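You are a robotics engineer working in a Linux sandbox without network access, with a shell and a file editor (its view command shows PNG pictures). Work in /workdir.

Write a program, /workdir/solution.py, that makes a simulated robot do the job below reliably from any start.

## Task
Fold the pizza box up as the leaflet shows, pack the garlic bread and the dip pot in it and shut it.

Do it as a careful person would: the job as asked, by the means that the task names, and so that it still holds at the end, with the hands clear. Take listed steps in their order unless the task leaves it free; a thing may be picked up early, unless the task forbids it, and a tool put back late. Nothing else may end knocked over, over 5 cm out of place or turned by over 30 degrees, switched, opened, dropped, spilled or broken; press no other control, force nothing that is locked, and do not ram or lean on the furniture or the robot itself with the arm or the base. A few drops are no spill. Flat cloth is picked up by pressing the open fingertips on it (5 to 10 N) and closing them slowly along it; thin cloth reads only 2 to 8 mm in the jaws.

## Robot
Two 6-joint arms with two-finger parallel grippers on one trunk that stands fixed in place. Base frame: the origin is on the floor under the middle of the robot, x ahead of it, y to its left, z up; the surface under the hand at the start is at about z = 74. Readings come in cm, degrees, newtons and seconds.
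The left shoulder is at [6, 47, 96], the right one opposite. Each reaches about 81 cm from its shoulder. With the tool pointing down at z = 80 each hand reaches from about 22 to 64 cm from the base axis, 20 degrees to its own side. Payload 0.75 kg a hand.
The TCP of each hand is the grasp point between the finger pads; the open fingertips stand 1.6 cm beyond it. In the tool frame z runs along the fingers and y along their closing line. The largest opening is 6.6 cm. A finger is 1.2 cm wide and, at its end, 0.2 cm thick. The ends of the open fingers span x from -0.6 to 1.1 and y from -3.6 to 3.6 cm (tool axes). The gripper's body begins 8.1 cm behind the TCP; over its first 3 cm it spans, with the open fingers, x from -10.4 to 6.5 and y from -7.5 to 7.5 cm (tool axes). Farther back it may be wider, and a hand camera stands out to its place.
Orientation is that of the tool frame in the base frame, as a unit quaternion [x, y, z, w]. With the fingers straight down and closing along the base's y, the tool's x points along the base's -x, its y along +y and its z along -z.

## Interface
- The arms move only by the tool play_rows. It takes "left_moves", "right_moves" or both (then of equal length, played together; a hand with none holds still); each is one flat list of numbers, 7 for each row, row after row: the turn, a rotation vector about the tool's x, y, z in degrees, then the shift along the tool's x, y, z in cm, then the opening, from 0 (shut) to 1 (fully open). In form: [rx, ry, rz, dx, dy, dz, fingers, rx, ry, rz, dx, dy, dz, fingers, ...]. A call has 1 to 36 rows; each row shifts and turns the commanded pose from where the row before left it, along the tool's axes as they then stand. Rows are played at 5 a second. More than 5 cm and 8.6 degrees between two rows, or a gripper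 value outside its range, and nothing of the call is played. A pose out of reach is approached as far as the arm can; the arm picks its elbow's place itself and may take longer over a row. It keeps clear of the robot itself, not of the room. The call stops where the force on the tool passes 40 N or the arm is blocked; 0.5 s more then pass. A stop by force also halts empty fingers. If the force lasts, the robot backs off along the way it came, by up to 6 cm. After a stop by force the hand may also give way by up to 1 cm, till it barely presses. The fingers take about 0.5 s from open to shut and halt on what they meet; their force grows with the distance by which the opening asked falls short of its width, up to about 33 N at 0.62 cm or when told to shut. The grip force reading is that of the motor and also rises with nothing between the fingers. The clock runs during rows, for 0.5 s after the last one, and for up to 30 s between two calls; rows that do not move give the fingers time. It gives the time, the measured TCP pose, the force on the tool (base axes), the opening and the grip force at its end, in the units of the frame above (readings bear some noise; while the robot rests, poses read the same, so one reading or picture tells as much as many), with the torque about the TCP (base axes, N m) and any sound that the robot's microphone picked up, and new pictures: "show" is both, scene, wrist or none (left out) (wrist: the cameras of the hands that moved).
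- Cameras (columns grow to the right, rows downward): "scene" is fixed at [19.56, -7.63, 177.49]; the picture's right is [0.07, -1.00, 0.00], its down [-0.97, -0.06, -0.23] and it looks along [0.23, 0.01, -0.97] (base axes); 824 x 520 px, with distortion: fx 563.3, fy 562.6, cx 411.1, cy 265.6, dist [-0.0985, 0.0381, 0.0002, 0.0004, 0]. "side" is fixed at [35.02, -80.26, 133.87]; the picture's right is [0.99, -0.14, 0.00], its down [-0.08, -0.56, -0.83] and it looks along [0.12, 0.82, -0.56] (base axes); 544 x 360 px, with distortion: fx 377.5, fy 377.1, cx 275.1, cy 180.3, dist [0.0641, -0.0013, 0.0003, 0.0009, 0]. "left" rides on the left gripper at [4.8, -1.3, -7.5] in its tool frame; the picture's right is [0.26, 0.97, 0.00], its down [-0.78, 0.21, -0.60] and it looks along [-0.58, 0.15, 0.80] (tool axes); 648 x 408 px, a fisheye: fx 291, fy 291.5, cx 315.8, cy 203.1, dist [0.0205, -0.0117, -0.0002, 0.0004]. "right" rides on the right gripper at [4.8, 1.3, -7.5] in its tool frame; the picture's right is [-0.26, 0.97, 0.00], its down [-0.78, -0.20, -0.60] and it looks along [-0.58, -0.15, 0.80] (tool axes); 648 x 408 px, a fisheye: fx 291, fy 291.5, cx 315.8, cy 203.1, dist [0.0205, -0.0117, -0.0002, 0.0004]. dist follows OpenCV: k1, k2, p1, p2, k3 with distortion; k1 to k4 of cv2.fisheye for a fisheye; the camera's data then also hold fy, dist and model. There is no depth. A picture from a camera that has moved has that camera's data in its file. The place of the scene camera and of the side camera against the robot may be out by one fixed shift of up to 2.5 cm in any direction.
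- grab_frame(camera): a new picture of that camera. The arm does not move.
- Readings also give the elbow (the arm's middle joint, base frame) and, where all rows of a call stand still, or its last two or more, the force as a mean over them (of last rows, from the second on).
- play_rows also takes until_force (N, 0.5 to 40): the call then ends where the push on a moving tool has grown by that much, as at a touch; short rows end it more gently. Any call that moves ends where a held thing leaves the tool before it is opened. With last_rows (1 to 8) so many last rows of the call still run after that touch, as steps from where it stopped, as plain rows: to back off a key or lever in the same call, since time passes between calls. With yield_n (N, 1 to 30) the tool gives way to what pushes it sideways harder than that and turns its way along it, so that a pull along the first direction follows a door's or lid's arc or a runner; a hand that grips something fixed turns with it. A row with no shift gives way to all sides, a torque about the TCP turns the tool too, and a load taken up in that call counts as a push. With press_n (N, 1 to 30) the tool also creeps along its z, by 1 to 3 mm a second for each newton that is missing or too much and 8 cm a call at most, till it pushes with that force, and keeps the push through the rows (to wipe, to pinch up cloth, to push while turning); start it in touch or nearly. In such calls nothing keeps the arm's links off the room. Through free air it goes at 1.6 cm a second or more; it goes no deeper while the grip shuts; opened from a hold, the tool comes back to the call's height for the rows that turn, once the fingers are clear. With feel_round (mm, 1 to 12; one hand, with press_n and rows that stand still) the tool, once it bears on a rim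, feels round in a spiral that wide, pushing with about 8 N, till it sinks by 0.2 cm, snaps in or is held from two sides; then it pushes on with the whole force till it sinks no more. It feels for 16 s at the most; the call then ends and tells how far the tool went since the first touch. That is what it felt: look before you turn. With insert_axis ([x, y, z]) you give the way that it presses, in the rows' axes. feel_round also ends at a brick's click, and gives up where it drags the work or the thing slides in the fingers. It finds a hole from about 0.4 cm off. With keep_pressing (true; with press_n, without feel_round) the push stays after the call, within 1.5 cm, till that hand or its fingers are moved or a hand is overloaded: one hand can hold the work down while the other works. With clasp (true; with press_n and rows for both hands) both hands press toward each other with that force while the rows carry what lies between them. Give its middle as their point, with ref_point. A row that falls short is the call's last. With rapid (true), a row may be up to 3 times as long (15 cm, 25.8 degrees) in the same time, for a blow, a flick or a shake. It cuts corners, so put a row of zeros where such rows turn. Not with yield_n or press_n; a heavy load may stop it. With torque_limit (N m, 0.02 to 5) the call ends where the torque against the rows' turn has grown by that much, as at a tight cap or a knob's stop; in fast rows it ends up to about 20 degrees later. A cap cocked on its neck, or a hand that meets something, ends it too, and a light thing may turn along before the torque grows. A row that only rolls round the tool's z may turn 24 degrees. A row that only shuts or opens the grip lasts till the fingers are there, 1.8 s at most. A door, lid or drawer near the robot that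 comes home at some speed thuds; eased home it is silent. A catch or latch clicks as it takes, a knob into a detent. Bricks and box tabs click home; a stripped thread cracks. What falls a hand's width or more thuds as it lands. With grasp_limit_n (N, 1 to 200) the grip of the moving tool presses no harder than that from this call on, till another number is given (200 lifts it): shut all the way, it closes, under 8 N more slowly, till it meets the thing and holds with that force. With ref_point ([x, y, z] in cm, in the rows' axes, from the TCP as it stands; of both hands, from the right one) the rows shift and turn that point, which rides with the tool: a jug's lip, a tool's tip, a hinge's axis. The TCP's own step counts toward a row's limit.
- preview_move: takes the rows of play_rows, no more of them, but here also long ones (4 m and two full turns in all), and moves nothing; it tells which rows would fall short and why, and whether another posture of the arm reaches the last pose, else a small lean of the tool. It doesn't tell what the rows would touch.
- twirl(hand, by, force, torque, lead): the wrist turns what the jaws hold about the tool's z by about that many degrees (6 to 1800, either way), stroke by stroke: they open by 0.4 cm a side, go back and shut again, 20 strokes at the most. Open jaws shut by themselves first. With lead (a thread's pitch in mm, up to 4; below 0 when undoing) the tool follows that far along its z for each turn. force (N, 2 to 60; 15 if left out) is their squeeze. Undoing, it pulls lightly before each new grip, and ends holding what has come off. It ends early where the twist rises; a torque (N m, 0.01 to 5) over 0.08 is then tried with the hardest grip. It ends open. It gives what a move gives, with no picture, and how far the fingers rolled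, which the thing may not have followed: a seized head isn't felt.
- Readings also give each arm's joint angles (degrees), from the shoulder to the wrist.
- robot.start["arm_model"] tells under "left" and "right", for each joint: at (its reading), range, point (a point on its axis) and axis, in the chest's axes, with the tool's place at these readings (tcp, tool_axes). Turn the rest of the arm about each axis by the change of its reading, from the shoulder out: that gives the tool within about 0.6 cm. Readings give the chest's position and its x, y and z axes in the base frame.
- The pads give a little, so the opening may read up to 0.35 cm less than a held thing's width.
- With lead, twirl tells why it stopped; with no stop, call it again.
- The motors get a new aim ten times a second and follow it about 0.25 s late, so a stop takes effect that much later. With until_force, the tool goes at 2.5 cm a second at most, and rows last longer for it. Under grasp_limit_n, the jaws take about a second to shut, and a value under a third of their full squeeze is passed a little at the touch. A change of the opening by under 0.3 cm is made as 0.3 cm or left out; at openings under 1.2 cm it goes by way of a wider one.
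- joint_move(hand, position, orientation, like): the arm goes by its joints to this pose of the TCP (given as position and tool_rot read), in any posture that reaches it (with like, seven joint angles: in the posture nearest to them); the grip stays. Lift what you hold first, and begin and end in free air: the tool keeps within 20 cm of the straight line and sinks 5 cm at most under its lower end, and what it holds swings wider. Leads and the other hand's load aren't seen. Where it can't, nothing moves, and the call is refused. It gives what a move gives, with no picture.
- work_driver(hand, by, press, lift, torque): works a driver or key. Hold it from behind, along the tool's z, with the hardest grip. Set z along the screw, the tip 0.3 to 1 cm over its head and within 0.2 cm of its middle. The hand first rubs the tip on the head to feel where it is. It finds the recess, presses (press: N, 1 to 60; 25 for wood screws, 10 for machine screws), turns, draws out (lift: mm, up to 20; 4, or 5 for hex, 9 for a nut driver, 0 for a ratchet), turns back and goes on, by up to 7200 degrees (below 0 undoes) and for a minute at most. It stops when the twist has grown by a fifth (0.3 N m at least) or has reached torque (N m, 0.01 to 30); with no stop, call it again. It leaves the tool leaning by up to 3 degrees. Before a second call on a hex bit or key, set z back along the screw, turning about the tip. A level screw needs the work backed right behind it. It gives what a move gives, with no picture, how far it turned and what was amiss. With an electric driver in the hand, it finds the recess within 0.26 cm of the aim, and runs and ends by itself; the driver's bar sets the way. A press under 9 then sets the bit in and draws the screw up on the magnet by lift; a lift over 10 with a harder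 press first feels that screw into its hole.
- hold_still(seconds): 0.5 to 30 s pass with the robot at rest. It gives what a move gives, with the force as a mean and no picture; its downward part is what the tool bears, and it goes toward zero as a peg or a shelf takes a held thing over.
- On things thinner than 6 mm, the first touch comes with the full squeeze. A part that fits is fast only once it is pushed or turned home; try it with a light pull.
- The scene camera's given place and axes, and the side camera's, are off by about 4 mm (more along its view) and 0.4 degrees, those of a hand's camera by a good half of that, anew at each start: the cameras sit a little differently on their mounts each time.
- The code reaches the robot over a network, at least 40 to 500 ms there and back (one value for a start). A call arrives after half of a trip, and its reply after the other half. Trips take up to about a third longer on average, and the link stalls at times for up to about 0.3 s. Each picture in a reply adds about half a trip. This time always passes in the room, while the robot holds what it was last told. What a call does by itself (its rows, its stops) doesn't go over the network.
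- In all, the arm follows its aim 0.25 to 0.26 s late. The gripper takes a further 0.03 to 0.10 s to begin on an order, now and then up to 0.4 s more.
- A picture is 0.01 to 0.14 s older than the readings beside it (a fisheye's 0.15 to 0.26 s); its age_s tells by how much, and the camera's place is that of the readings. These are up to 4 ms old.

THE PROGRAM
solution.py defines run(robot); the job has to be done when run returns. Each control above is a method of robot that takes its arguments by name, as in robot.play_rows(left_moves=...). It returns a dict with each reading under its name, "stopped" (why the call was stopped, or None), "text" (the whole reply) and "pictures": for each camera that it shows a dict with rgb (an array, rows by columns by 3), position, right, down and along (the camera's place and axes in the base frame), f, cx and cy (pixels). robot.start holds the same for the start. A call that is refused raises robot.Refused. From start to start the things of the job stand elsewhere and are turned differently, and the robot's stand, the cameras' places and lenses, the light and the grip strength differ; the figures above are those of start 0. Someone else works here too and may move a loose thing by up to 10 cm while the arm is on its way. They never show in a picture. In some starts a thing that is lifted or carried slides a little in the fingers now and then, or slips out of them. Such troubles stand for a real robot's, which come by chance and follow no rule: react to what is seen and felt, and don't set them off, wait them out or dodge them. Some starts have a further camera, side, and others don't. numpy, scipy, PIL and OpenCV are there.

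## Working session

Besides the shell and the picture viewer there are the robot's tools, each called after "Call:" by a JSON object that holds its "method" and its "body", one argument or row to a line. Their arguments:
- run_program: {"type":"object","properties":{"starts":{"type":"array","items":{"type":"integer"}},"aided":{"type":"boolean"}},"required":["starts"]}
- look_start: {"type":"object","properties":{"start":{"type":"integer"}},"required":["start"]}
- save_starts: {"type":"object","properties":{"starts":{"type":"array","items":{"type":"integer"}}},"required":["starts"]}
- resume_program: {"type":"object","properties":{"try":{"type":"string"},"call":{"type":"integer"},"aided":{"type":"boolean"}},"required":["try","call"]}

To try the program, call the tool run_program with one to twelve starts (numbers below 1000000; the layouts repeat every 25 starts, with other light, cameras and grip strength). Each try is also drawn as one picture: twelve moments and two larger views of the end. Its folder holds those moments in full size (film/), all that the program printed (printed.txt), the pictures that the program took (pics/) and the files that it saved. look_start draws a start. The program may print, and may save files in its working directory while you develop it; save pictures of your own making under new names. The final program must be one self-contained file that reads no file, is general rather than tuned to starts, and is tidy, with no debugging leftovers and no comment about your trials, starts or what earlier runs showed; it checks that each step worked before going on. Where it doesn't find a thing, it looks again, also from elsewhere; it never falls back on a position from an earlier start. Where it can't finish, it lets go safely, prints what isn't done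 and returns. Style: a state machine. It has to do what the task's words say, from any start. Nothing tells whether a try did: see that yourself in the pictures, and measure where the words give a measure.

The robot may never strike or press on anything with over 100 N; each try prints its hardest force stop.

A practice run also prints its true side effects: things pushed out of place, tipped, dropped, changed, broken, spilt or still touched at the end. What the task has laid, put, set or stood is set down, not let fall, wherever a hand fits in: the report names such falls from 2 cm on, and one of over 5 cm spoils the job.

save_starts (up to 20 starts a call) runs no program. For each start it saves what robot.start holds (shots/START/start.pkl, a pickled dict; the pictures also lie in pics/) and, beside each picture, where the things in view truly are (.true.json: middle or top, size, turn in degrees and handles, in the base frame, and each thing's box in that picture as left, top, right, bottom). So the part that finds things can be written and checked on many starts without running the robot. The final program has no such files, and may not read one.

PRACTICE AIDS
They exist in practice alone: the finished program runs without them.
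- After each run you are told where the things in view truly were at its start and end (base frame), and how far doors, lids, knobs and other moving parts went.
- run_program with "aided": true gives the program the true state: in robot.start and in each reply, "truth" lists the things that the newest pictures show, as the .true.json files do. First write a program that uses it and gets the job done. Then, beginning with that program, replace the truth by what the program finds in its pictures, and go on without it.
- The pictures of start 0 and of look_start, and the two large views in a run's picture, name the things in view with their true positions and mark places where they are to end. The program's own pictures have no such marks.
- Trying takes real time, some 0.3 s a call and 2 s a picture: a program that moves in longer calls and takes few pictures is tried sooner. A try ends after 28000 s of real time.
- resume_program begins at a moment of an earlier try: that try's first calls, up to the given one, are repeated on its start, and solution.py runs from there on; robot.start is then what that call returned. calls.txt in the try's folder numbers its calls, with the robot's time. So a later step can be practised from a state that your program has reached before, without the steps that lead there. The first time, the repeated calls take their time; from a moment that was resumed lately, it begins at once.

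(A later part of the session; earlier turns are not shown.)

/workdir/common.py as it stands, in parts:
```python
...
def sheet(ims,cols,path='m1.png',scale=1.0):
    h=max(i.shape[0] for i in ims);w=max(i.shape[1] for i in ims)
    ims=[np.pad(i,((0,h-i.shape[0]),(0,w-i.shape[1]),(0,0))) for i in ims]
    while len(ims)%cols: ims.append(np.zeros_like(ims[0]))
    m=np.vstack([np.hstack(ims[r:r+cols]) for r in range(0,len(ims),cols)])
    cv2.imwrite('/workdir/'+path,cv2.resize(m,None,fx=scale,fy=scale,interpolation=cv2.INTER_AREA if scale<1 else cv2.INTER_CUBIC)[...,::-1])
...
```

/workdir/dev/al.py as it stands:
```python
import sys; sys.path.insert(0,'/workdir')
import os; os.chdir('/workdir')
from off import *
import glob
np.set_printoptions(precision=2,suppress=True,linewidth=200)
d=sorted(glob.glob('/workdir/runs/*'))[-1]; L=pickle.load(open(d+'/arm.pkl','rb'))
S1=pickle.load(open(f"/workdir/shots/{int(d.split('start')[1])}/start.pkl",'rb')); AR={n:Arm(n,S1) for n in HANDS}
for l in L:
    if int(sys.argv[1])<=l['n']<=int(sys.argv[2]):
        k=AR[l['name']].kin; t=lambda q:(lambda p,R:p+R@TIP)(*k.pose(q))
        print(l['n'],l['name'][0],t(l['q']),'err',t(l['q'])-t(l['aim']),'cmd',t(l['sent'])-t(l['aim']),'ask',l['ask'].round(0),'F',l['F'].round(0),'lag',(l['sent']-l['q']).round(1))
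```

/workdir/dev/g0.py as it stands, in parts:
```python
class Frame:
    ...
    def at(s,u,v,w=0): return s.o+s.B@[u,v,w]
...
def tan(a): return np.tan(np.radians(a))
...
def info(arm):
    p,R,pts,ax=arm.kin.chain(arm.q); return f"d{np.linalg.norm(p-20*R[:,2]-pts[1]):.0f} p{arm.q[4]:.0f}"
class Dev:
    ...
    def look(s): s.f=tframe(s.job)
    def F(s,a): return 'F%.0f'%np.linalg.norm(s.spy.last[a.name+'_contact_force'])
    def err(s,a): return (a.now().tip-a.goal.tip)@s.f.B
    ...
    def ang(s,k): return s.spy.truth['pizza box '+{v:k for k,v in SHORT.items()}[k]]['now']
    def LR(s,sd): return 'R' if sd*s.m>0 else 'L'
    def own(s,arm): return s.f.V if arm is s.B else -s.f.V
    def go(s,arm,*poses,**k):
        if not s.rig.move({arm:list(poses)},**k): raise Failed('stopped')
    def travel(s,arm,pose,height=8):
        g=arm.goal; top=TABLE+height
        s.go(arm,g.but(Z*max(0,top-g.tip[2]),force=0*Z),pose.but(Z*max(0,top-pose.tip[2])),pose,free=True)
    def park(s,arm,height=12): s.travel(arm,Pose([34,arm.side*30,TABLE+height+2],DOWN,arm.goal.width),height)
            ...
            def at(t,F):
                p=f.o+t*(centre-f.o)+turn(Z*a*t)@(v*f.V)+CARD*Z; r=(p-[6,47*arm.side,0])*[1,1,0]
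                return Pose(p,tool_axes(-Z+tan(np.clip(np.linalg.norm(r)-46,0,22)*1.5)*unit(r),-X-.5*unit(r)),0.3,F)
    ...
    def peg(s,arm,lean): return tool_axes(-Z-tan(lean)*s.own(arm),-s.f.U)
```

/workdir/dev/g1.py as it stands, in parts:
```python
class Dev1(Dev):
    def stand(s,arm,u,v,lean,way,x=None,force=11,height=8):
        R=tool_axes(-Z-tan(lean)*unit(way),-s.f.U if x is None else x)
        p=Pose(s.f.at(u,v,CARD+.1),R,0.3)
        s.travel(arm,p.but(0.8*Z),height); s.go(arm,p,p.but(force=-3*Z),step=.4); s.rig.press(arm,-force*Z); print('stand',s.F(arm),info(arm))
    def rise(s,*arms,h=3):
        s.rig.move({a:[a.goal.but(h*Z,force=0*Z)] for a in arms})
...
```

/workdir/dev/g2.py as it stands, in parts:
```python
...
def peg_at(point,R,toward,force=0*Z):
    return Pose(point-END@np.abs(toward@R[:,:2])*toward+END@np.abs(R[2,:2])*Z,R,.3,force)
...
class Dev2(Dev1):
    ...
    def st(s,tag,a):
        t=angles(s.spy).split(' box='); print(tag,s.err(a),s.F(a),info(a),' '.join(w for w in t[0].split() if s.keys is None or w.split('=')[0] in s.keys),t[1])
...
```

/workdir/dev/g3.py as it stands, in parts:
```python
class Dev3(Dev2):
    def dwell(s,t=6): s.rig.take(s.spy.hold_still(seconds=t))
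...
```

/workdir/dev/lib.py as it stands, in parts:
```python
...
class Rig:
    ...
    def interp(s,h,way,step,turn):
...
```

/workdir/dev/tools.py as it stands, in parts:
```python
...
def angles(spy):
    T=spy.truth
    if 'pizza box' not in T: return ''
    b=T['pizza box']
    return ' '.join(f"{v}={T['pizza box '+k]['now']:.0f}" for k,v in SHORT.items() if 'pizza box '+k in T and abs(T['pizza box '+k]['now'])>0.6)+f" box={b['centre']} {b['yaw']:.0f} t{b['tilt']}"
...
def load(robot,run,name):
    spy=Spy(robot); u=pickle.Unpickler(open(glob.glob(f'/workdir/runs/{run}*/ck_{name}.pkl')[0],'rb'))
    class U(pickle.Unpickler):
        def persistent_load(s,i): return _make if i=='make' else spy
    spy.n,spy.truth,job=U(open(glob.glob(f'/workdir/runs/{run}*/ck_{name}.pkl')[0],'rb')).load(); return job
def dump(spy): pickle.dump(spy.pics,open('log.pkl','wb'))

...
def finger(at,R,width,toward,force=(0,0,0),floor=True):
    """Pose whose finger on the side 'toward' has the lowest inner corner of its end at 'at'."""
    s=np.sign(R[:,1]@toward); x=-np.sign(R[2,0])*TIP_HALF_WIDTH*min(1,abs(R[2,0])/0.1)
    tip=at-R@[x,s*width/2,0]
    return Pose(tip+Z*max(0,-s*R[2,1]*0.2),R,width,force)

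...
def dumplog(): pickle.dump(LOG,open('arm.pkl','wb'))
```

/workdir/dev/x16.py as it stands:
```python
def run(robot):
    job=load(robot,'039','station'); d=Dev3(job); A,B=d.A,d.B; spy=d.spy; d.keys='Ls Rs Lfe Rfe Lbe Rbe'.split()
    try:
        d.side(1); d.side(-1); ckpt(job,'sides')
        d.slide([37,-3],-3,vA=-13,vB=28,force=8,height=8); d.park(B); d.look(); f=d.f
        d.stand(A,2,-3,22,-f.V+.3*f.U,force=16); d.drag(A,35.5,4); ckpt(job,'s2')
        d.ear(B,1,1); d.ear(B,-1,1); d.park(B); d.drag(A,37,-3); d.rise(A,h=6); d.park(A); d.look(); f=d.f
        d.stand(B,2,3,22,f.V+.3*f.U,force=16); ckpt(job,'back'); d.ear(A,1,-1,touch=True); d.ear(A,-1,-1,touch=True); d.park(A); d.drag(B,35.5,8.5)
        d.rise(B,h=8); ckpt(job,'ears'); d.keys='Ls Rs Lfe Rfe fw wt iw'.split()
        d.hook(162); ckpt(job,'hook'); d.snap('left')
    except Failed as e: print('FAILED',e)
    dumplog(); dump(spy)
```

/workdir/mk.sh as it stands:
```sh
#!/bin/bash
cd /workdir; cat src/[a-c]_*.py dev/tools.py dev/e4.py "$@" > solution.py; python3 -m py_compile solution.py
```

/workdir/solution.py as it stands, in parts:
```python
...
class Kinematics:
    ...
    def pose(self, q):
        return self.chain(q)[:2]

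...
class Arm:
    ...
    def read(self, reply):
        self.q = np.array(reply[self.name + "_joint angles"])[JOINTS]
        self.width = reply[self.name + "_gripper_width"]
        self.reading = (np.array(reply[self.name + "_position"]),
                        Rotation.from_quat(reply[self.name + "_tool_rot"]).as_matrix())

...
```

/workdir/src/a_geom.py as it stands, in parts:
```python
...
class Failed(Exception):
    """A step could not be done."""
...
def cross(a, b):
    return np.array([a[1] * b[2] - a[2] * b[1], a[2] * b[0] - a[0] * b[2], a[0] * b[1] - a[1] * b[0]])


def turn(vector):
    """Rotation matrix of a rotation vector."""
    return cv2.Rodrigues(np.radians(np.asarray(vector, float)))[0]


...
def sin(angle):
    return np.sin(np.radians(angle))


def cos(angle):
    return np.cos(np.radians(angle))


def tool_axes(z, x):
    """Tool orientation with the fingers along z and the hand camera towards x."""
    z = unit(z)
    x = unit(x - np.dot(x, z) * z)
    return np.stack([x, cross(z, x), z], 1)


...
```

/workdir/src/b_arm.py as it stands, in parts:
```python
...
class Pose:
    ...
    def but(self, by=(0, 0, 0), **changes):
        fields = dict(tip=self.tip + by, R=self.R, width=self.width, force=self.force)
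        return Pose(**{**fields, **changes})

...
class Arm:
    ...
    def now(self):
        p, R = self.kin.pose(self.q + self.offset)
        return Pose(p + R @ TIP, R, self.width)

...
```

Call:
{"method": "resume_program", "body": {
  "try": "039_start1",
  "call": 25,
  "aided": true
}}

```text
start 1: the program ran to its end; ended at 117 s after 40 calls; force stops 1, the hardest at 40 N; side effects: pizza box is still touched; picture: runs/056_start1/film.png
truly, at the start (base frame, cm): pizza box middle [38.6, -1.4, 74.1], turned 7.0 degrees; garlic bread middle [56.6, 39.3, 75.2], turned 115.0 degrees; pizza box inside top [38.5, -1.2, 74.3], turned 7.0 degrees; dip pot middle [41.4, -38.5, 75.1], turned 73.0 degrees; pizza box back wall middle [37.0, 10.6, 74.1], turned to -0.0 degrees (shut 90.0, open 0.0); pizza box left back ear middle [25.5, 9.0, 74.1], turned to 0.0 degrees (shut 90.0, open 0.0); pizza box lid middle [35.5, 22.1, 74.1], turned to 0.0 degrees (shut 90.0, open 0.0); pizza box left lid wing middle [24.9, 21.1, 74.1], turned to 0.0 degrees (shut 90.0, open 0.0); pizza box right back ear middle [48.5, 12.1, 74.1], turned to 0.0 degrees (shut 90.0, open 0.0); pizza box left side middle [27.0, -2.9, 74.1], turned to 0.0 degrees (shut 90.0, open 0.0); pizza box left front ear middle [28.7, -15.1, 74.1], turned to -0.0 degrees (shut 90.0, open 0.0); pizza box right lid wing middle [46.0, 23.8, 74.1], turned to 0.0 degrees (shut 90.0, open 0.0); pizza box front wall middle [40.1, -13.4, 74.1], turned to -0.0 degrees (shut 90.0, open 0.0); pizza box wall top middle [40.5, -16.2, 74.1], turned to -0.0 degrees (shut 90.0, open 0.0); pizza box inner wall middle [40.9, -18.9, 74.1], turned to 0.0 degrees (shut 90.0, open 0.0); pizza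 box right side middle [50.1, 0.1, 74.1], turned to 0.0 degrees (shut 90.0, open 0.0)
truly, at the end (base frame, cm): pizza box middle [40.9, -7.7, 74.1], turned -19.0 degrees; garlic bread middle [56.6, 39.3, 75.2], turned 115.0 degrees; pizza box inside top [41.0, -7.6, 74.3], turned -19.0 degrees; dip pot middle [41.4, -38.5, 75.1], turned 73.0 degrees; pizza box left back ear middle [34.7, 7.2, 76.0], turned to 0.1 degrees (shut 90.0, open 0.0); pizza box left side middle [30.7, -4.2, 76.0], turned to 49.4 degrees (shut 90.0, open 0.0); pizza box right side middle [49.7, -10.8, 76.6], turned to 85.7 degrees (shut 90.0, open 0.0); pizza box back wall middle [44.9, 3.7, 74.2], turned to 0.0 degrees (shut 90.0, open 0.0); pizza box front wall middle [36.9, -19.2, 74.2], turned to 0.1 degrees (shut 90.0, open 0.0); pizza box right back ear middle [54.2, 0.3, 76.5], turned to -13.3 degrees (shut 90.0, open 0.0); pizza box wall top middle [36.0, -21.8, 74.2], turned to -0.0 degrees (shut 90.0, open 0.0); pizza box left front ear middle [26.7, -15.8, 76.0], turned to 0.1 degrees (shut 90.0, open 0.0); pizza box left lid wing middle [38.7, 18.5, 74.2], turned to 0.1 degrees (shut 90.0, open 0.0); pizza box inner wall middle [35.1, -24.4, 74.2], turned to -0.0 degrees (shut 90.0, open 0.0); pizza box lid middle [48.7, 14.7, 74.2], turned to -0.0 degrees (shut 90.0, open 0.0); pizza box right lid wing middle [58.8, 11.5, 74.2], turned to 0.0 degrees (shut 90.0, open 0.0)
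truly, parts that move: pizza box back wall turns from 90 (shut) to 0 (open) degrees: -0 at the start, -0 to -0 on the way, 0 at the end; pizza box left back ear turns from 90 (shut) to 0 (open) degrees: 0 at the start, 0 to 0.1 on the way, 0.1 at the end; pizza box lid turns from 90 (shut) to 0 (open) degrees: 0 at the start, 0 to 0 on the way, -0 at the end; pizza box left lid wing turns from 90 (shut) to 0 (open) degrees: 0 at the start, 0 to 0.1 on the way, 0.1 at the end; pizza box right back ear turns from 90 (shut) to 0 (open) degrees: 0 at the start, -31.2 to 0 on the way, -13.3 at the end; pizza box left side turns from 90 (shut) to 0 (open) degrees: 0 at the start, 0 to 49.7 on the way, 49.4 at the end; pizza box left front ear turns from 90 (shut) to 0 (open) degrees: -0 at the start, -0 to 0.1 on the way, 0.1 at the end; pizza box right lid wing turns from 90 (shut) to 0 (open) degrees: 0 at the start, 0 to 0 on the way, 0 at the end
stand F23 d54 p35
pry [-1.89  0.61 -0.94] F25 d53 p46 Rs=2 [39.4, -7.8, 74.1] -18 t0
pry [ 0.2  -0.13 -0.25] F32 d53 p44 Rs=38 [39.3, -7.8, 74.1] -18 t0
top [ 0.28 -0.05 -0.1 ] F18 d44 p45 Rs=141 Rfe=-11 Rbe=-11 [39.3, -7.8, 74.1] -18 t0
dwelt [-0.08 -0.07 -0.51] F14 d44 p45 Rs=148 Rfe=-31 Rbe=-31 [39.3, -7.8, 74.1] -18 t0
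free [ 0.16 -0.    0.14] F19 d49 p54 Rs=86 Rfe=-13 Rbe=-13 [39.3, -7.8, 74.1] -18 t0
stand F27 d52 p60
pry [1.47 0.53 0.47] F8 d46 p37 Rs=86 Rfe=-13 Rbe=-13 [39.8, -7.2, 74.1] -19 t0
pry [1.35 0.67 0.45] F9 d47 p39 Rs=86 Rfe=-13 Rbe=-13 [40.2, -7.5, 74.1] -19 t0
pry [1.03 0.77 0.17] F9 d47 p40 Ls=2 Rs=86 Rfe=-13 Rbe=-13 [40.5, -7.5, 74.1] -19 t0
pry [1.11 0.64 0.26] F10 d48 p40 Ls=10 Rs=86 Rfe=-13 Rbe=-13 [40.8, -7.6, 74.1] -19 t0
   TEXT 65 stops so far: 1, the hardest at 40 N
   TEXT 65 stopped in row 11 (left hand): the force on the tool passed its limit at 40 N (the readings are from after the stop); the commanded pose is now the measured one
stopped: stopped in row 11 (left hand): the force on the tool passed its limit at 40 N (the readings are from after the stop); the commanded pose is now the measured one
FAILED stopped
```

```bash
cd /workdir && cat > dev/x17.py <<'E'
def run(robot):
    job=load(robot,'040','far'); d=Dev3(job); A,B=d.A,d.B; spy=d.spy; d.keys=['Ls']
    try:
        d.look(); f=d.f; N=-f.U
        d.stand(A,-1,1.5,27,d.own(A)*cos(58)-N*sin(58),force=18); first=True
        def trial(tag,kind,lean,tilt,push,rows,pull=6,top=12,dz=-.1):
            nonlocal first
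            d.look(); f=d.f; N=-f.U; h=f.at(-9.17,3.5); L=4.87; z=-Z-tan(lean)*f.V-tan(tilt)*N
            R=tool_axes(z,-f.U if kind=='x' else f.V)
            if kind=='o': P=lambda r,w,F=0*Z:finger(h+r*N+w*Z,R,3.5,N,F)
            else: P=lambda r,w,F=0*Z:peg_at(h+r*N+w*Z,R,-N,F)
            d.travel(B,P(L+.8,.6),8 if first else 1); first=False
            d.go(B,P(L+.8,0),P(L+.8,dz,-2*Z),P(L+.4,dz,-Z),P(L,dz,-Z),P(L,dz,-Z-4*N),P(L,dz,-4*Z-6*N),step=.4); e0=d.err(B); t0=B.now().tip
            way=[P(L,dz,-4*Z-push*N)]*2
            for a in np.linspace(0,top,rows+1):
                rad=cos(a)*N+sin(a)*Z; way.append(P(L*cos(a),L*sin(a)+dz,-push*rad+pull*min(1,a/10)*(cos(a)*Z-sin(a)*N)))
            d.go(B,*way); mv=(B.now().tip-t0)@f.B
            print(tag,kind,lean,tilt,'push',push,'rows',rows,'e0',e0,'moved',mv,'card %.2f'%(L*sin(d.ang('Ls'))),d.F(B),info(B))
            d.go(B,P(L+1.5,1.5),step=1.5)
        for push,rows in ((14,3),(14,1),(10,3),(10,1),(7,1),(18,1)): trial('',  'x',25,0,push,rows)
        for push,rows in ((14,3),(10,3),(10,1)): trial('','x',25,12,push,rows)
        for push,rows in ((14,3),(10,3)): trial('','x',10,12,push,rows)
        for push,rows in ((14,3),(10,3),(10,1),(7,1)): trial('','o',20,8,push,rows)
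    except Failed as e: print('FAILED',e,angles(spy))
    dumplog(); dump(spy)
E
./mk.sh dev/g0.py dev/g1.py dev/g2.py dev/g3.py dev/x17.py
```

```text
(no output)
```

Call:
{"method": "resume_program", "body": {
  "try": "040_start1",
  "call": 39,
  "aided": true
}}

```text
start 1: the program ran to its end; ended at 163 s after 63 calls; force stops 0; side effects: pizza box is still touched; picture: runs/057_start1/film.png
truly, at the start (base frame, cm): pizza box middle [38.6, -1.4, 74.1], turned 7.0 degrees; garlic bread middle [56.6, 39.3, 75.2], turned 115.0 degrees; pizza box inside top [38.5, -1.2, 74.3], turned 7.0 degrees; dip pot middle [41.4, -38.5, 75.1], turned 73.0 degrees; pizza box back wall middle [37.0, 10.6, 74.1], turned to -0.0 degrees (shut 90.0, open 0.0); pizza box left back ear middle [25.5, 9.0, 74.1], turned to 0.0 degrees (shut 90.0, open 0.0); pizza box lid middle [35.5, 22.1, 74.1], turned to 0.0 degrees (shut 90.0, open 0.0); pizza box left lid wing middle [24.9, 21.1, 74.1], turned to 0.0 degrees (shut 90.0, open 0.0); pizza box right back ear middle [48.5, 12.1, 74.1], turned to 0.0 degrees (shut 90.0, open 0.0); pizza box left side middle [27.0, -2.9, 74.1], turned to 0.0 degrees (shut 90.0, open 0.0); pizza box left front ear middle [28.7, -15.1, 74.1], turned to -0.0 degrees (shut 90.0, open 0.0); pizza box right lid wing middle [46.0, 23.8, 74.1], turned to 0.0 degrees (shut 90.0, open 0.0); pizza box front wall middle [40.1, -13.4, 74.1], turned to -0.0 degrees (shut 90.0, open 0.0); pizza box wall top middle [40.5, -16.2, 74.1], turned to -0.0 degrees (shut 90.0, open 0.0); pizza box inner wall middle [40.9, -18.9, 74.1], turned to 0.0 degrees (shut 90.0, open 0.0); pizza box right side middle [50.1, 0.1, 74.1], turned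 to 0.0 degrees (shut 90.0, open 0.0)
truly, at the end (base frame, cm): pizza box middle [41.3, -7.7, 74.1], turned -20.0 degrees; garlic bread middle [56.6, 39.3, 75.2], turned 115.0 degrees; pizza box inside top [41.3, -7.6, 74.3], turned -20.0 degrees; dip pot middle [41.4, -38.5, 75.1], turned 73.0 degrees; pizza box left side middle [30.4, -3.7, 74.4], turned to 6.4 degrees (shut 90.0, open 0.0); pizza box left back ear middle [34.7, 7.6, 74.4], turned to 0.0 degrees (shut 90.0, open 0.0); pizza box right side middle [50.5, -11.2, 76.5], turned to 73.6 degrees (shut 90.0, open 0.0); pizza box back wall middle [45.5, 3.6, 74.1], turned to 0.0 degrees (shut 90.0, open 0.0); pizza box front wall middle [37.0, -19.1, 74.2], turned to 0.0 degrees (shut 90.0, open 0.0); pizza box wall top middle [36.1, -21.7, 74.2], turned to -0.0 degrees (shut 90.0, open 0.0); pizza box left front ear middle [26.1, -15.2, 74.4], turned to 0.0 degrees (shut 90.0, open 0.0); pizza box right back ear middle [55.0, 0.0, 76.4], turned to -6.1 degrees (shut 90.0, open 0.0); pizza box right front ear middle [46.5, -22.8, 76.4], turned to -6.1 degrees (shut 90.0, open 0.0); pizza box inner wall middle [35.1, -24.3, 74.2], turned to -0.0 degrees (shut 90.0, open 0.0); pizza box left lid wing middle [39.7, 18.5, 74.2], turned to 0.1 degrees (shut 90.0, open 0.0); pizza box lid middle [49.6, 14.5, 74.1], turned to -0.0 degrees (shut 90.0, open 0.0)
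truly, parts that move: pizza box back wall turns from 90 (shut) to 0 (open) degrees: -0 at the start, -0 to -0 on the way, 0 at the end; pizza box left back ear turns from 90 (shut) to 0 (open) degrees: 0 at the start, 0 to 0 on the way, 0 at the end; pizza box lid turns from 90 (shut) to 0 (open) degrees: 0 at the start, 0 to 0 on the way, -0 at the end; pizza box left lid wing turns from 90 (shut) to 0 (open) degrees: 0 at the start, 0 to 0.1 on the way, 0.1 at the end; pizza box right back ear turns from 90 (shut) to 0 (open) degrees: 0 at the start, -6.2 to 0 on the way, -6.1 at the end; pizza box left side turns from 90 (shut) to 0 (open) degrees: 0 at the start, 0 to 23 on the way, 6.4 at the end; pizza box left front ear turns from 90 (shut) to 0 (open) degrees: -0 at the start, -0 to -0 on the way, 0 at the end; pizza box right lid wing turns from 90 (shut) to 0 (open) degrees: 0 at the start, 0 to 0 on the way, 0 at the end
stand F30 d52 p61
 x 25 0 push 14 rows 3 e0 [-0.11 -0.1  -0.06] moved [2.94 0.51 2.96] card 0.07 F11 d45 p33
 x 25 0 push 14 rows 1 e0 [-0.17 -0.11 -0.05] moved [0.47 0.04 1.09] card 1.10 F20 d46 p36
 x 25 0 push 10 rows 3 e0 [-0.25 -0.11 -0.12] moved [ 0.13 -0.08  1.07] card 1.05 F19 d46 p38
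 x 25 0 push 10 rows 1 e0 [-0.19  0.11 -0.09] moved [ 0.18 -0.09  1.19] card 1.16 F17 d46 p38
 x 25 0 push 7 rows 1 e0 [-0.21  0.08 -0.12] moved [ 0.15 -0.03  1.07] card 1.06 F17 d46 p37
 x 25 0 push 18 rows 1 e0 [-0.13  0.02 -0.04] moved [0.76 0.07 1.17] card 1.23 F21 d46 p36
 x 25 12 push 14 rows 3 e0 [-0.14 -0.27 -0.06] moved [2.83 0.84 2.89] card 0.25 F9 d44 p21
 x 25 12 push 10 rows 3 e0 [-0.17 -0.02 -0.1 ] moved [2.26 0.39 2.74] card 0.25 F11 d44 p22
 x 25 12 push 10 rows 1 e0 [-0.23 -0.15 -0.14] moved [2.4  0.41 2.88] card 0.25 F8 d44 p22
 x 10 12 push 14 rows 3 e0 [-0.21  0.1  -0.08] moved [2.72 0.46 2.84] card 0.24 F10 d47 p34
 x 10 12 push 10 rows 3 e0 [-0.21 -0.2  -0.06] moved [2.34 0.67 2.88] card 0.25 F10 d47 p34
 o 20 8 push 14 rows 3 e0 [ 0.09  0.14 -0.1 ] moved [ 0.19 -0.03  1.18] card 1.43 F21 d48 p34
 o 20 8 push 10 rows 3 e0 [ 0.07  0.2  -0.09] moved [ 0.23 -0.03  1.36] card 1.61 F16 d48 p34
 o 20 8 push 10 rows 1 e0 [ 0.11  0.21 -0.02] moved [ 0.32 -0.07  1.53] card 1.90 F15 d47 p34
 o 20 8 push 7 rows 1 e0 [ 0.08  0.08 -0.07] moved [0.28 0.01 1.47] card 1.87 F16 d48 p35
```

```bash
cd /workdir
python3 -c "
from common import *
import glob
f=sorted(glob.glob('runs/056_start1/film/*.png'))
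sheet([cv2.imread(x)[...,::-1][150:480,200:700] for x in f[-2:]],2,scale=1.4)
"; python3 dev/al.py 2>/dev/null | head -3
```

```text
(no output)
```

View /workdir/m1.png

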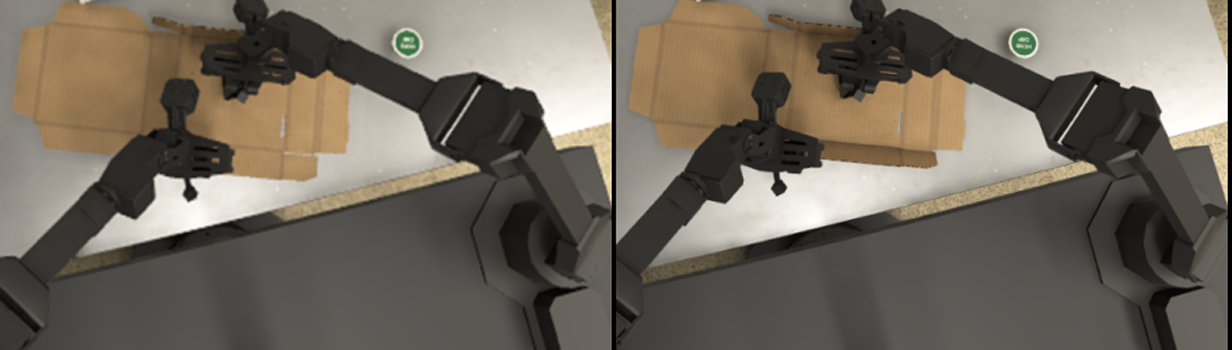

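```bash
cd /workdir && cat dev/al.py; python3 - <<'E'
import pickle,numpy as np
np.set_printoptions(precision=1,suppress=True,linewidth=200)
L=pickle.load(open('runs/056_start1/arm.pkl','rb'))
for l in L[-5:]: print(l['n'],l['name'],'F',l['F'],'ask',l['ask'],'q',l['q'],'aim-q',l['aim']-l['q'],'sent-q',l['sent']-l['q'],l['read'][0])
E
tail -3 runs/056_start1/calls.txt | cut -c1-300
```

```text
import sys; sys.path.insert(0,'/workdir')
import os; os.chdir('/workdir')
from off import *
import glob
np.set_printoptions(precision=2,suppress=True,linewidth=200)
d=sorted(glob.glob('/workdir/runs/*'))[-1]; L=pickle.load(open(d+'/arm.pkl','rb'))
S1=pickle.load(open(f"/workdir/shots/{int(d.split('start')[1])}/start.pkl",'rb')); AR={n:Arm(n,S1) for n in HANDS}
for l in L:
    if int(sys.argv[1])<=l['n']<=int(sys.argv[2]):
        k=AR[l['name']].kin; t=lambda q:(lambda p,R:p+R@TIP)(*k.pose(q))
        print(l['n'],l['name'][0],t(l['q']),'err',t(l['q'])-t(l['aim']),'cmd',t(l['sent'])-t(l['aim']),'ask',l['ask'].round(0),'F',l['F'].round(0),'lag',(l['sent']-l['q']).round(1))
61 left F [-16.4  16.   12.3] ask [ 5.7 -2.  -4. ] q [58.1 42.7 90.5 32.6 36.7 11.8] aim-q [-0.3 -0.  -0.1  0.  -0.2 -0.1] sent-q [-1.2  0.3 -1.  -0.4 -1.1 -0.1] [27.7  0.  75.1]
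62 left F [-0.5  1.  -9.9] ask [ 7.7 -2.7 -1.5] q [55.9 39.8 87.9 28.8 40.2 15.2] aim-q [ 1.   0.3 -0.   0.5  1.   0.1] sent-q [-0.1 -2.4 -1.2  0.1  0.5  0.1] [30.4 -0.1 78.6]
63 left F [  9.1 -15.1  -7.3] ask [0. 0. 0.] q [58.7 36.5 94.1 30.7 37.7 15.4] aim-q [ 0.2  0.1 -0.1 -0.2  0.5 -0.2] sent-q [ 0.1 -2.4 -0.3  0.3  0.1 -0.2] [26.9  0.6 78.8]
64 left F [-6.4  9.4  6.9] ask [0. 0. 0.] q [ 53.1  37.3 101.8  41.7  33.9  -2. ] aim-q [ 0.2  0.1 -0.1  0.2 -0.3 -0. ] sent-q [ 0.1  0.2 -0.9  0.7 -0.6 -0.3] [28.4  4.9 75.6]
65 left F [ 4.  -3.4  1.1] ask [0. 0. 0.] q [50.9 37.3 93.1 34.8 43.   4.7] aim-q [0. 0. 0. 0. 0. 0.] sent-q [0. 0. 0. 0. 0. 0.] [31.2  3.5 78.8]
63 112.5 s play_rows
64 114.1 s play_rows
65 116.8 s play_rows
```

```bash
cd /workdir && cat > ld.py <<'E'
# offline: load solution.py namespace and a checkpoint
import pickle,glob,numpy as np
def ns(path='/workdir/solution.py'):
    g={'__name__':'sol'}; exec(open(path).read(),g); return g
class FakeRobot:
    start={}; Refused=Exception
def ck(run,name,g=None):
    g=g or ns(); return g,g['load'](FakeRobot(),run,name)
E
python3 - <<'E'
from ld import *
g,job=ck('039','station'); B=job.rig.arms['left']
L=pickle.load(open('runs/056_start1/arm.pkl','rb'))
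o=np.array([40.9,-7.7,74])+np.r_[job.place[:2]-job.t0[:2],0]; Bm=g['turn'](g['Z']*-19)
for l in L[-5:]:
    p,R=B.kin.pose(l['q']+B.offset); print(l['n'],(p+R@g['TIP']-o)@Bm)
print(job.place,job.t0)
E
```

```text
61 [-15.33   2.47  -0.01]
62 [-12.74   3.26   3.44]
63 [-16.23   2.74   3.6 ]
64 [-16.23   7.29   0.42]
65 [-13.16   6.98   3.7 ]
[38.85 -1.79  7.32] [38.6, -1.4, 74.1]
```

```bash
cd /workdir
cat > dev/g4.py <<'E'
class Dev4(Dev3):
    def rim(s,R,hinge,N,L,a,push,pull):
        """The peg at the rim of a flap that stands at the angle a."""
        rad,t=cos(a)*N+sin(a)*Z,cos(a)*Z-sin(a)*N; r=L-np.interp(a,[45,90,130],[0,.9,.7])
        at=hinge+r*rad+np.interp(a,[45,100],[-.1,.15])*Z-np.interp(a,[0,90],[0,.15])*t+np.interp(a,[45,75,100],[0,.5,0])*N
        return peg_at(at,R,-N,-push*np.interp(a,[15,45,90],[1,.6,0])*rad+pull*min(1,a/10)*t)
    def meet(s,arm,R,hinge,N,L,push,height):
        P=lambda r,w,F=0*Z:peg_at(hinge+r*N+w*Z,R,-N,F)
        s.travel(arm,P(L+.8,.6),height)
        s.go(arm,P(L+.8,0),P(L+.8,-.1,-2*Z),P(L+.4,-.1,-Z),P(L,-.1,-Z),P(L,-.1,-Z-.4*push*N),P(L,-.1,-3*Z-.6*push*N),step=.4)
        return [P(L,-.1,-3*Z-push*N)]
    def pry(s,arm,R,hinge,N,L,push=9,upto=36,height=8):
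        way=s.meet(arm,R,hinge,N,L,push,height)
        s.go(arm,*way,*[s.rim(R,hinge,N,L,a,push,6) for a in (0,12,20,28,upto,upto,upto,upto)]); s.st('pry',arm)
        s.go(arm,peg_at(hinge+(L+1.5)*N+(L*sin(upto)+.3)*Z,R,-N),step=1.5)
    def sweep(s,arm,R,hinge,N,L,top,push=6,last=5,height=2):
        way=s.meet(arm,R,hinge,N,L,push,height)
        s.go(arm,*way,*[s.rim(R,hinge,N,L,a,push,np.interp(a,[top-12,top],[4.5,last])) for a in np.linspace(0,top,int(top/8))]); s.st('top',arm); s.dwell(); s.st('dwelt',arm)
        s.go(arm,*[s.rim(R,hinge,N,L,a,0,0) for a in np.linspace(top-10,95,4)],s.rim(R,hinge,N,L,90,0,0).but(2.5*N+.5*Z),step=1.2); s.st('free',arm)
    def side(s,sd,top=148):
        P_,H_=(s.B,s.A) if sd<0 else (s.A,s.B); s.look(); N=sd*s.f.U; sv=-sd; vh=1.5 if sd<0 else 3.5; hd=58 if sd<0 else 40
        s.stand(H_,sd*1,vh,27,s.own(H_)*cos(hd)-N*sin(hd),force=16); key=s.LR(sd)+'s'
        for it in range(3):
            s.look(); s.pry(P_,s.peg(P_,25),s.f.at(sd*9.17,vh+sv),sd*s.f.U,4.87,height=8 if it==0 else 6)
            s.look(); N=sd*s.f.U; R=turn(cross(Z,N)*(0 if sd<0 else 8))@s.peg(P_,27)
            s.sweep(P_,R,s.f.at(sd*9.17,7*sv),N,4.87,top,last=11)
            if s.ang(key)>75: break
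        else: raise Failed('no lift')
        s.rise(P_,H_,h=7); s.park(P_); s.park(H_)
    def hook(s,upto=155):
        A,B=s.A,s.B; s.look(); f=s.f
        s.stand(B,0,-12.6,35,f.V+.2*f.U,force=16,height=8); s.look(); f=s.f; V=f.V
        R=tool_axes(-Z+tan(22)*V,-f.U)
        for i in range(4):
            s.pry(A,R,f.at(0,-14.55),-V,5.42,upto=52,push=10,height=8 if i==0 else 2); s.look(); f=s.f
            if s.ang('wt')+s.ang('iw')>5: break
        s.rise(B,h=8); s.stand(B,0,4,27,f.V+.3*f.U,force=16); s.look(); f=s.f
        R=tool_axes(-Z+tan(25)*V,-f.U); s.sweep(A,R,f.at(0,-14.55),-V,5.42,upto)
        R=tool_axes(-Z+tan(26)*V,-f.U)
        for i in range(4):
            s.look(); h=s.f.at(0,-9.65); s.pry(A,R,h,-V,5.05,push=10,height=2); s.st('rel',A)
            if s.ang('fw')>7: break
E
sed -i 's/Dev3(job)/Dev4(job)/; s/d.hook(162)/d.hook()/' dev/x16.py
./mk.sh dev/g[0-4].py dev/x16.py
```

```text
(no output)
```

Call:
{"method": "resume_program", "body": {
  "try": "039_start1",
  "call": 25,
  "aided": true
}}

```text
start 1: the program ran to its end; ended at 172 s after 54 calls; force stops 0; side effects: pizza box is still touched; picture: runs/058_start1/film.png
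truly, at the start (base frame, cm): pizza box middle [38.6, -1.4, 74.1], turned 7.0 degrees; garlic bread middle [56.6, 39.3, 75.2], turned 115.0 degrees; pizza box inside top [38.5, -1.2, 74.3], turned 7.0 degrees; dip pot middle [41.4, -38.5, 75.1], turned 73.0 degrees; pizza box back wall middle [37.0, 10.6, 74.1], turned to -0.0 degrees (shut 90.0, open 0.0); pizza box left back ear middle [25.5, 9.0, 74.1], turned to 0.0 degrees (shut 90.0, open 0.0); pizza box lid middle [35.5, 22.1, 74.1], turned to 0.0 degrees (shut 90.0, open 0.0); pizza box left lid wing middle [24.9, 21.1, 74.1], turned to 0.0 degrees (shut 90.0, open 0.0); pizza box right back ear middle [48.5, 12.1, 74.1], turned to 0.0 degrees (shut 90.0, open 0.0); pizza box left side middle [27.0, -2.9, 74.1], turned to 0.0 degrees (shut 90.0, open 0.0); pizza box left front ear middle [28.7, -15.1, 74.1], turned to -0.0 degrees (shut 90.0, open 0.0); pizza box right lid wing middle [46.0, 23.8, 74.1], turned to 0.0 degrees (shut 90.0, open 0.0); pizza box front wall middle [40.1, -13.4, 74.1], turned to -0.0 degrees (shut 90.0, open 0.0); pizza box wall top middle [40.5, -16.2, 74.1], turned to -0.0 degrees (shut 90.0, open 0.0); pizza box inner wall middle [40.9, -18.9, 74.1], turned to 0.0 degrees (shut 90.0, open 0.0); pizza box right side middle [50.1, 0.1, 74.1], turned to 0.0 degrees (shut 90.0, open 0.0)
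truly, at the end (base frame, cm): pizza box middle [40.0, -7.4, 74.1], turned -19.0 degrees; garlic bread middle [56.6, 39.3, 75.2], turned 115.0 degrees; pizza box inside top [40.0, -7.3, 74.3], turned -19.0 degrees; dip pot middle [41.4, -38.5, 75.1], turned 73.0 degrees; pizza box left back ear middle [32.9, 7.7, 74.2], turned to 0.1 degrees (shut 90.0, open 0.0); pizza box right side middle [48.6, -10.4, 76.6], turned to 90.1 degrees (shut 90.0, open 0.0); pizza box left side middle [29.0, -3.7, 74.2], turned to 0.0 degrees (shut 90.0, open 0.0); pizza box back wall middle [43.9, 4.0, 74.1], turned to 0.0 degrees (shut 90.0, open 0.0); pizza box front wall middle [36.1, -18.9, 74.2], turned to 0.0 degrees (shut 90.0, open 0.0); pizza box right back ear middle [53.8, 0.2, 76.6], turned to -31.8 degrees (shut 90.0, open 0.0); pizza box wall top middle [35.1, -21.5, 74.2], turned to -0.0 degrees (shut 90.0, open 0.0); pizza box right front ear middle [46.2, -22.1, 76.6], turned to -30.0 degrees (shut 90.0, open 0.0); pizza box left front ear middle [25.0, -15.3, 74.2], turned to 0.1 degrees (shut 90.0, open 0.0); pizza box left lid wing middle [37.7, 18.8, 74.2], turned to 0.1 degrees (shut 90.0, open 0.0); pizza box inner wall middle [34.3, -24.1, 74.2], turned to -0.0 degrees (shut 90.0, open 0.0); pizza box lid middle [47.7, 15.0, 74.1], turned to -0.0 degrees (shut 90.0, open 0.0)
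truly, parts that move: pizza box back wall turns from 90 (shut) to 0 (open) degrees: -0 at the start, -0 to -0 on the way, 0 at the end; pizza box left back ear turns from 90 (shut) to 0 (open) degrees: 0 at the start, 0 to 0.1 on the way, 0.1 at the end; pizza box lid turns from 90 (shut) to 0 (open) degrees: 0 at the start, 0 to 0 on the way, -0 at the end; pizza box left lid wing turns from 90 (shut) to 0 (open) degrees: 0 at the start, 0 to 0.1 on the way, 0.1 at the end; pizza box right back ear turns from 90 (shut) to 0 (open) degrees: 0 at the start, -62 to 0 on the way, -31.8 at the end; pizza box left side turns from 90 (shut) to 0 (open) degrees: 0 at the start, 0 to 0.5 on the way, 0 at the end; pizza box left front ear turns from 90 (shut) to 0 (open) degrees: -0 at the start, -0 to 0.1 on the way, 0.1 at the end; pizza box right lid wing turns from 90 (shut) to 0 (open) degrees: 0 at the start, 0 to 0 on the way, 0 at the end
stand F22 d54 p35
pry [-1.85  0.58 -0.56] F24 d53 p45  [39.4, -7.8, 74.1] -18 t0
top [-1.53 -0.63 -1.67] F8 d42 p38 Rs=1 [39.4, -7.8, 74.1] -18 t0
dwelt [-1.72 -0.74 -1.92] F5 d42 p38 Rs=1 [39.4, -7.8, 74.1] -18 t0
free [-0.16 -0.12 -0.25] F19 d47 p47 Rs=1 [39.4, -7.8, 74.1] -18 t0
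pry [ 0.14 -0.23 -0.1 ] F29 d53 p45 Rs=33 [39.3, -7.8, 74.1] -18 t0
top [ 0.26 -0.26  0.07] F24 d42 p37 Rs=142 Rfe=-12 Rbe=-12 [39.3, -7.8, 74.1] -18 t0
dwelt [-0.37 -0.29 -0.81] F17 d42 p37 Rs=156 Rfe=-58 Rbe=-62 [39.3, -7.8, 74.1] -18 t0
free [-0.35 -0.27 -0.42] F19 d47 p46 Rs=90 Rfe=-30 Rbe=-32 [39.3, -7.8, 74.1] -18 t0
stand F30 d52 p61
pry [1.53 0.33 0.82] F8 d46 p37 Rs=90 Rfe=-30 Rbe=-32 [39.4, -7.2, 74.1] -18 t0
top [ 0.13  0.68 -1.1 ] F18 d50 p46 Rs=90 Rfe=-30 Rbe=-32 [39.6, -7.3, 74.1] -19 t0
dwelt [ 0.17  0.74 -1.29] F11 d50 p46 Rs=90 Rfe=-30 Rbe=-32 [39.6, -7.3, 74.1] -19 t0
free [0.19 0.06 0.02] F19 d44 p40 Rs=90 Rfe=-30 Rbe=-32 [39.6, -7.3, 74.1] -19 t0
pry [1.44 0.28 0.61] F9 d47 p38 Rs=90 Rfe=-30 Rbe=-32 [39.8, -7.4, 74.1] -19 t0
top [ 0.13  0.91 -1.39] F17 d50 p47 Rs=90 Rfe=-30 Rbe=-32 [39.8, -7.4, 74.1] -19 t0
dwelt [ 0.23  0.84 -1.34] F12 d50 p47 Rs=90 Rfe=-30 Rbe=-32 [39.8, -7.4, 74.1] -19 t0
free [ 0.15  0.07 -0.1 ] F19 d45 p41 Rs=90 Rfe=-30 Rbe=-32 [39.8, -7.4, 74.1] -19 t0
pry [1.51 0.31 0.84] F9 d47 p38 Rs=90 Rfe=-30 Rbe=-32 [40.0, -7.4, 74.1] -19 t0
top [ 0.1   0.86 -1.12] F19 d50 p47 Rs=90 Rfe=-30 Rbe=-32 [40.0, -7.4, 74.1] -19 t0
dwelt [ 0.28  0.89 -1.18] F12 d50 p47 Rs=90 Rfe=-30 Rbe=-32 [40.0, -7.4, 74.1] -19 t0
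free [ 0.13  0.18 -0.02] F20 d45 p41 Rs=90 Rfe=-30 Rbe=-32 [40.0, -7.4, 74.1] -19 t0
FAILED no lift
```

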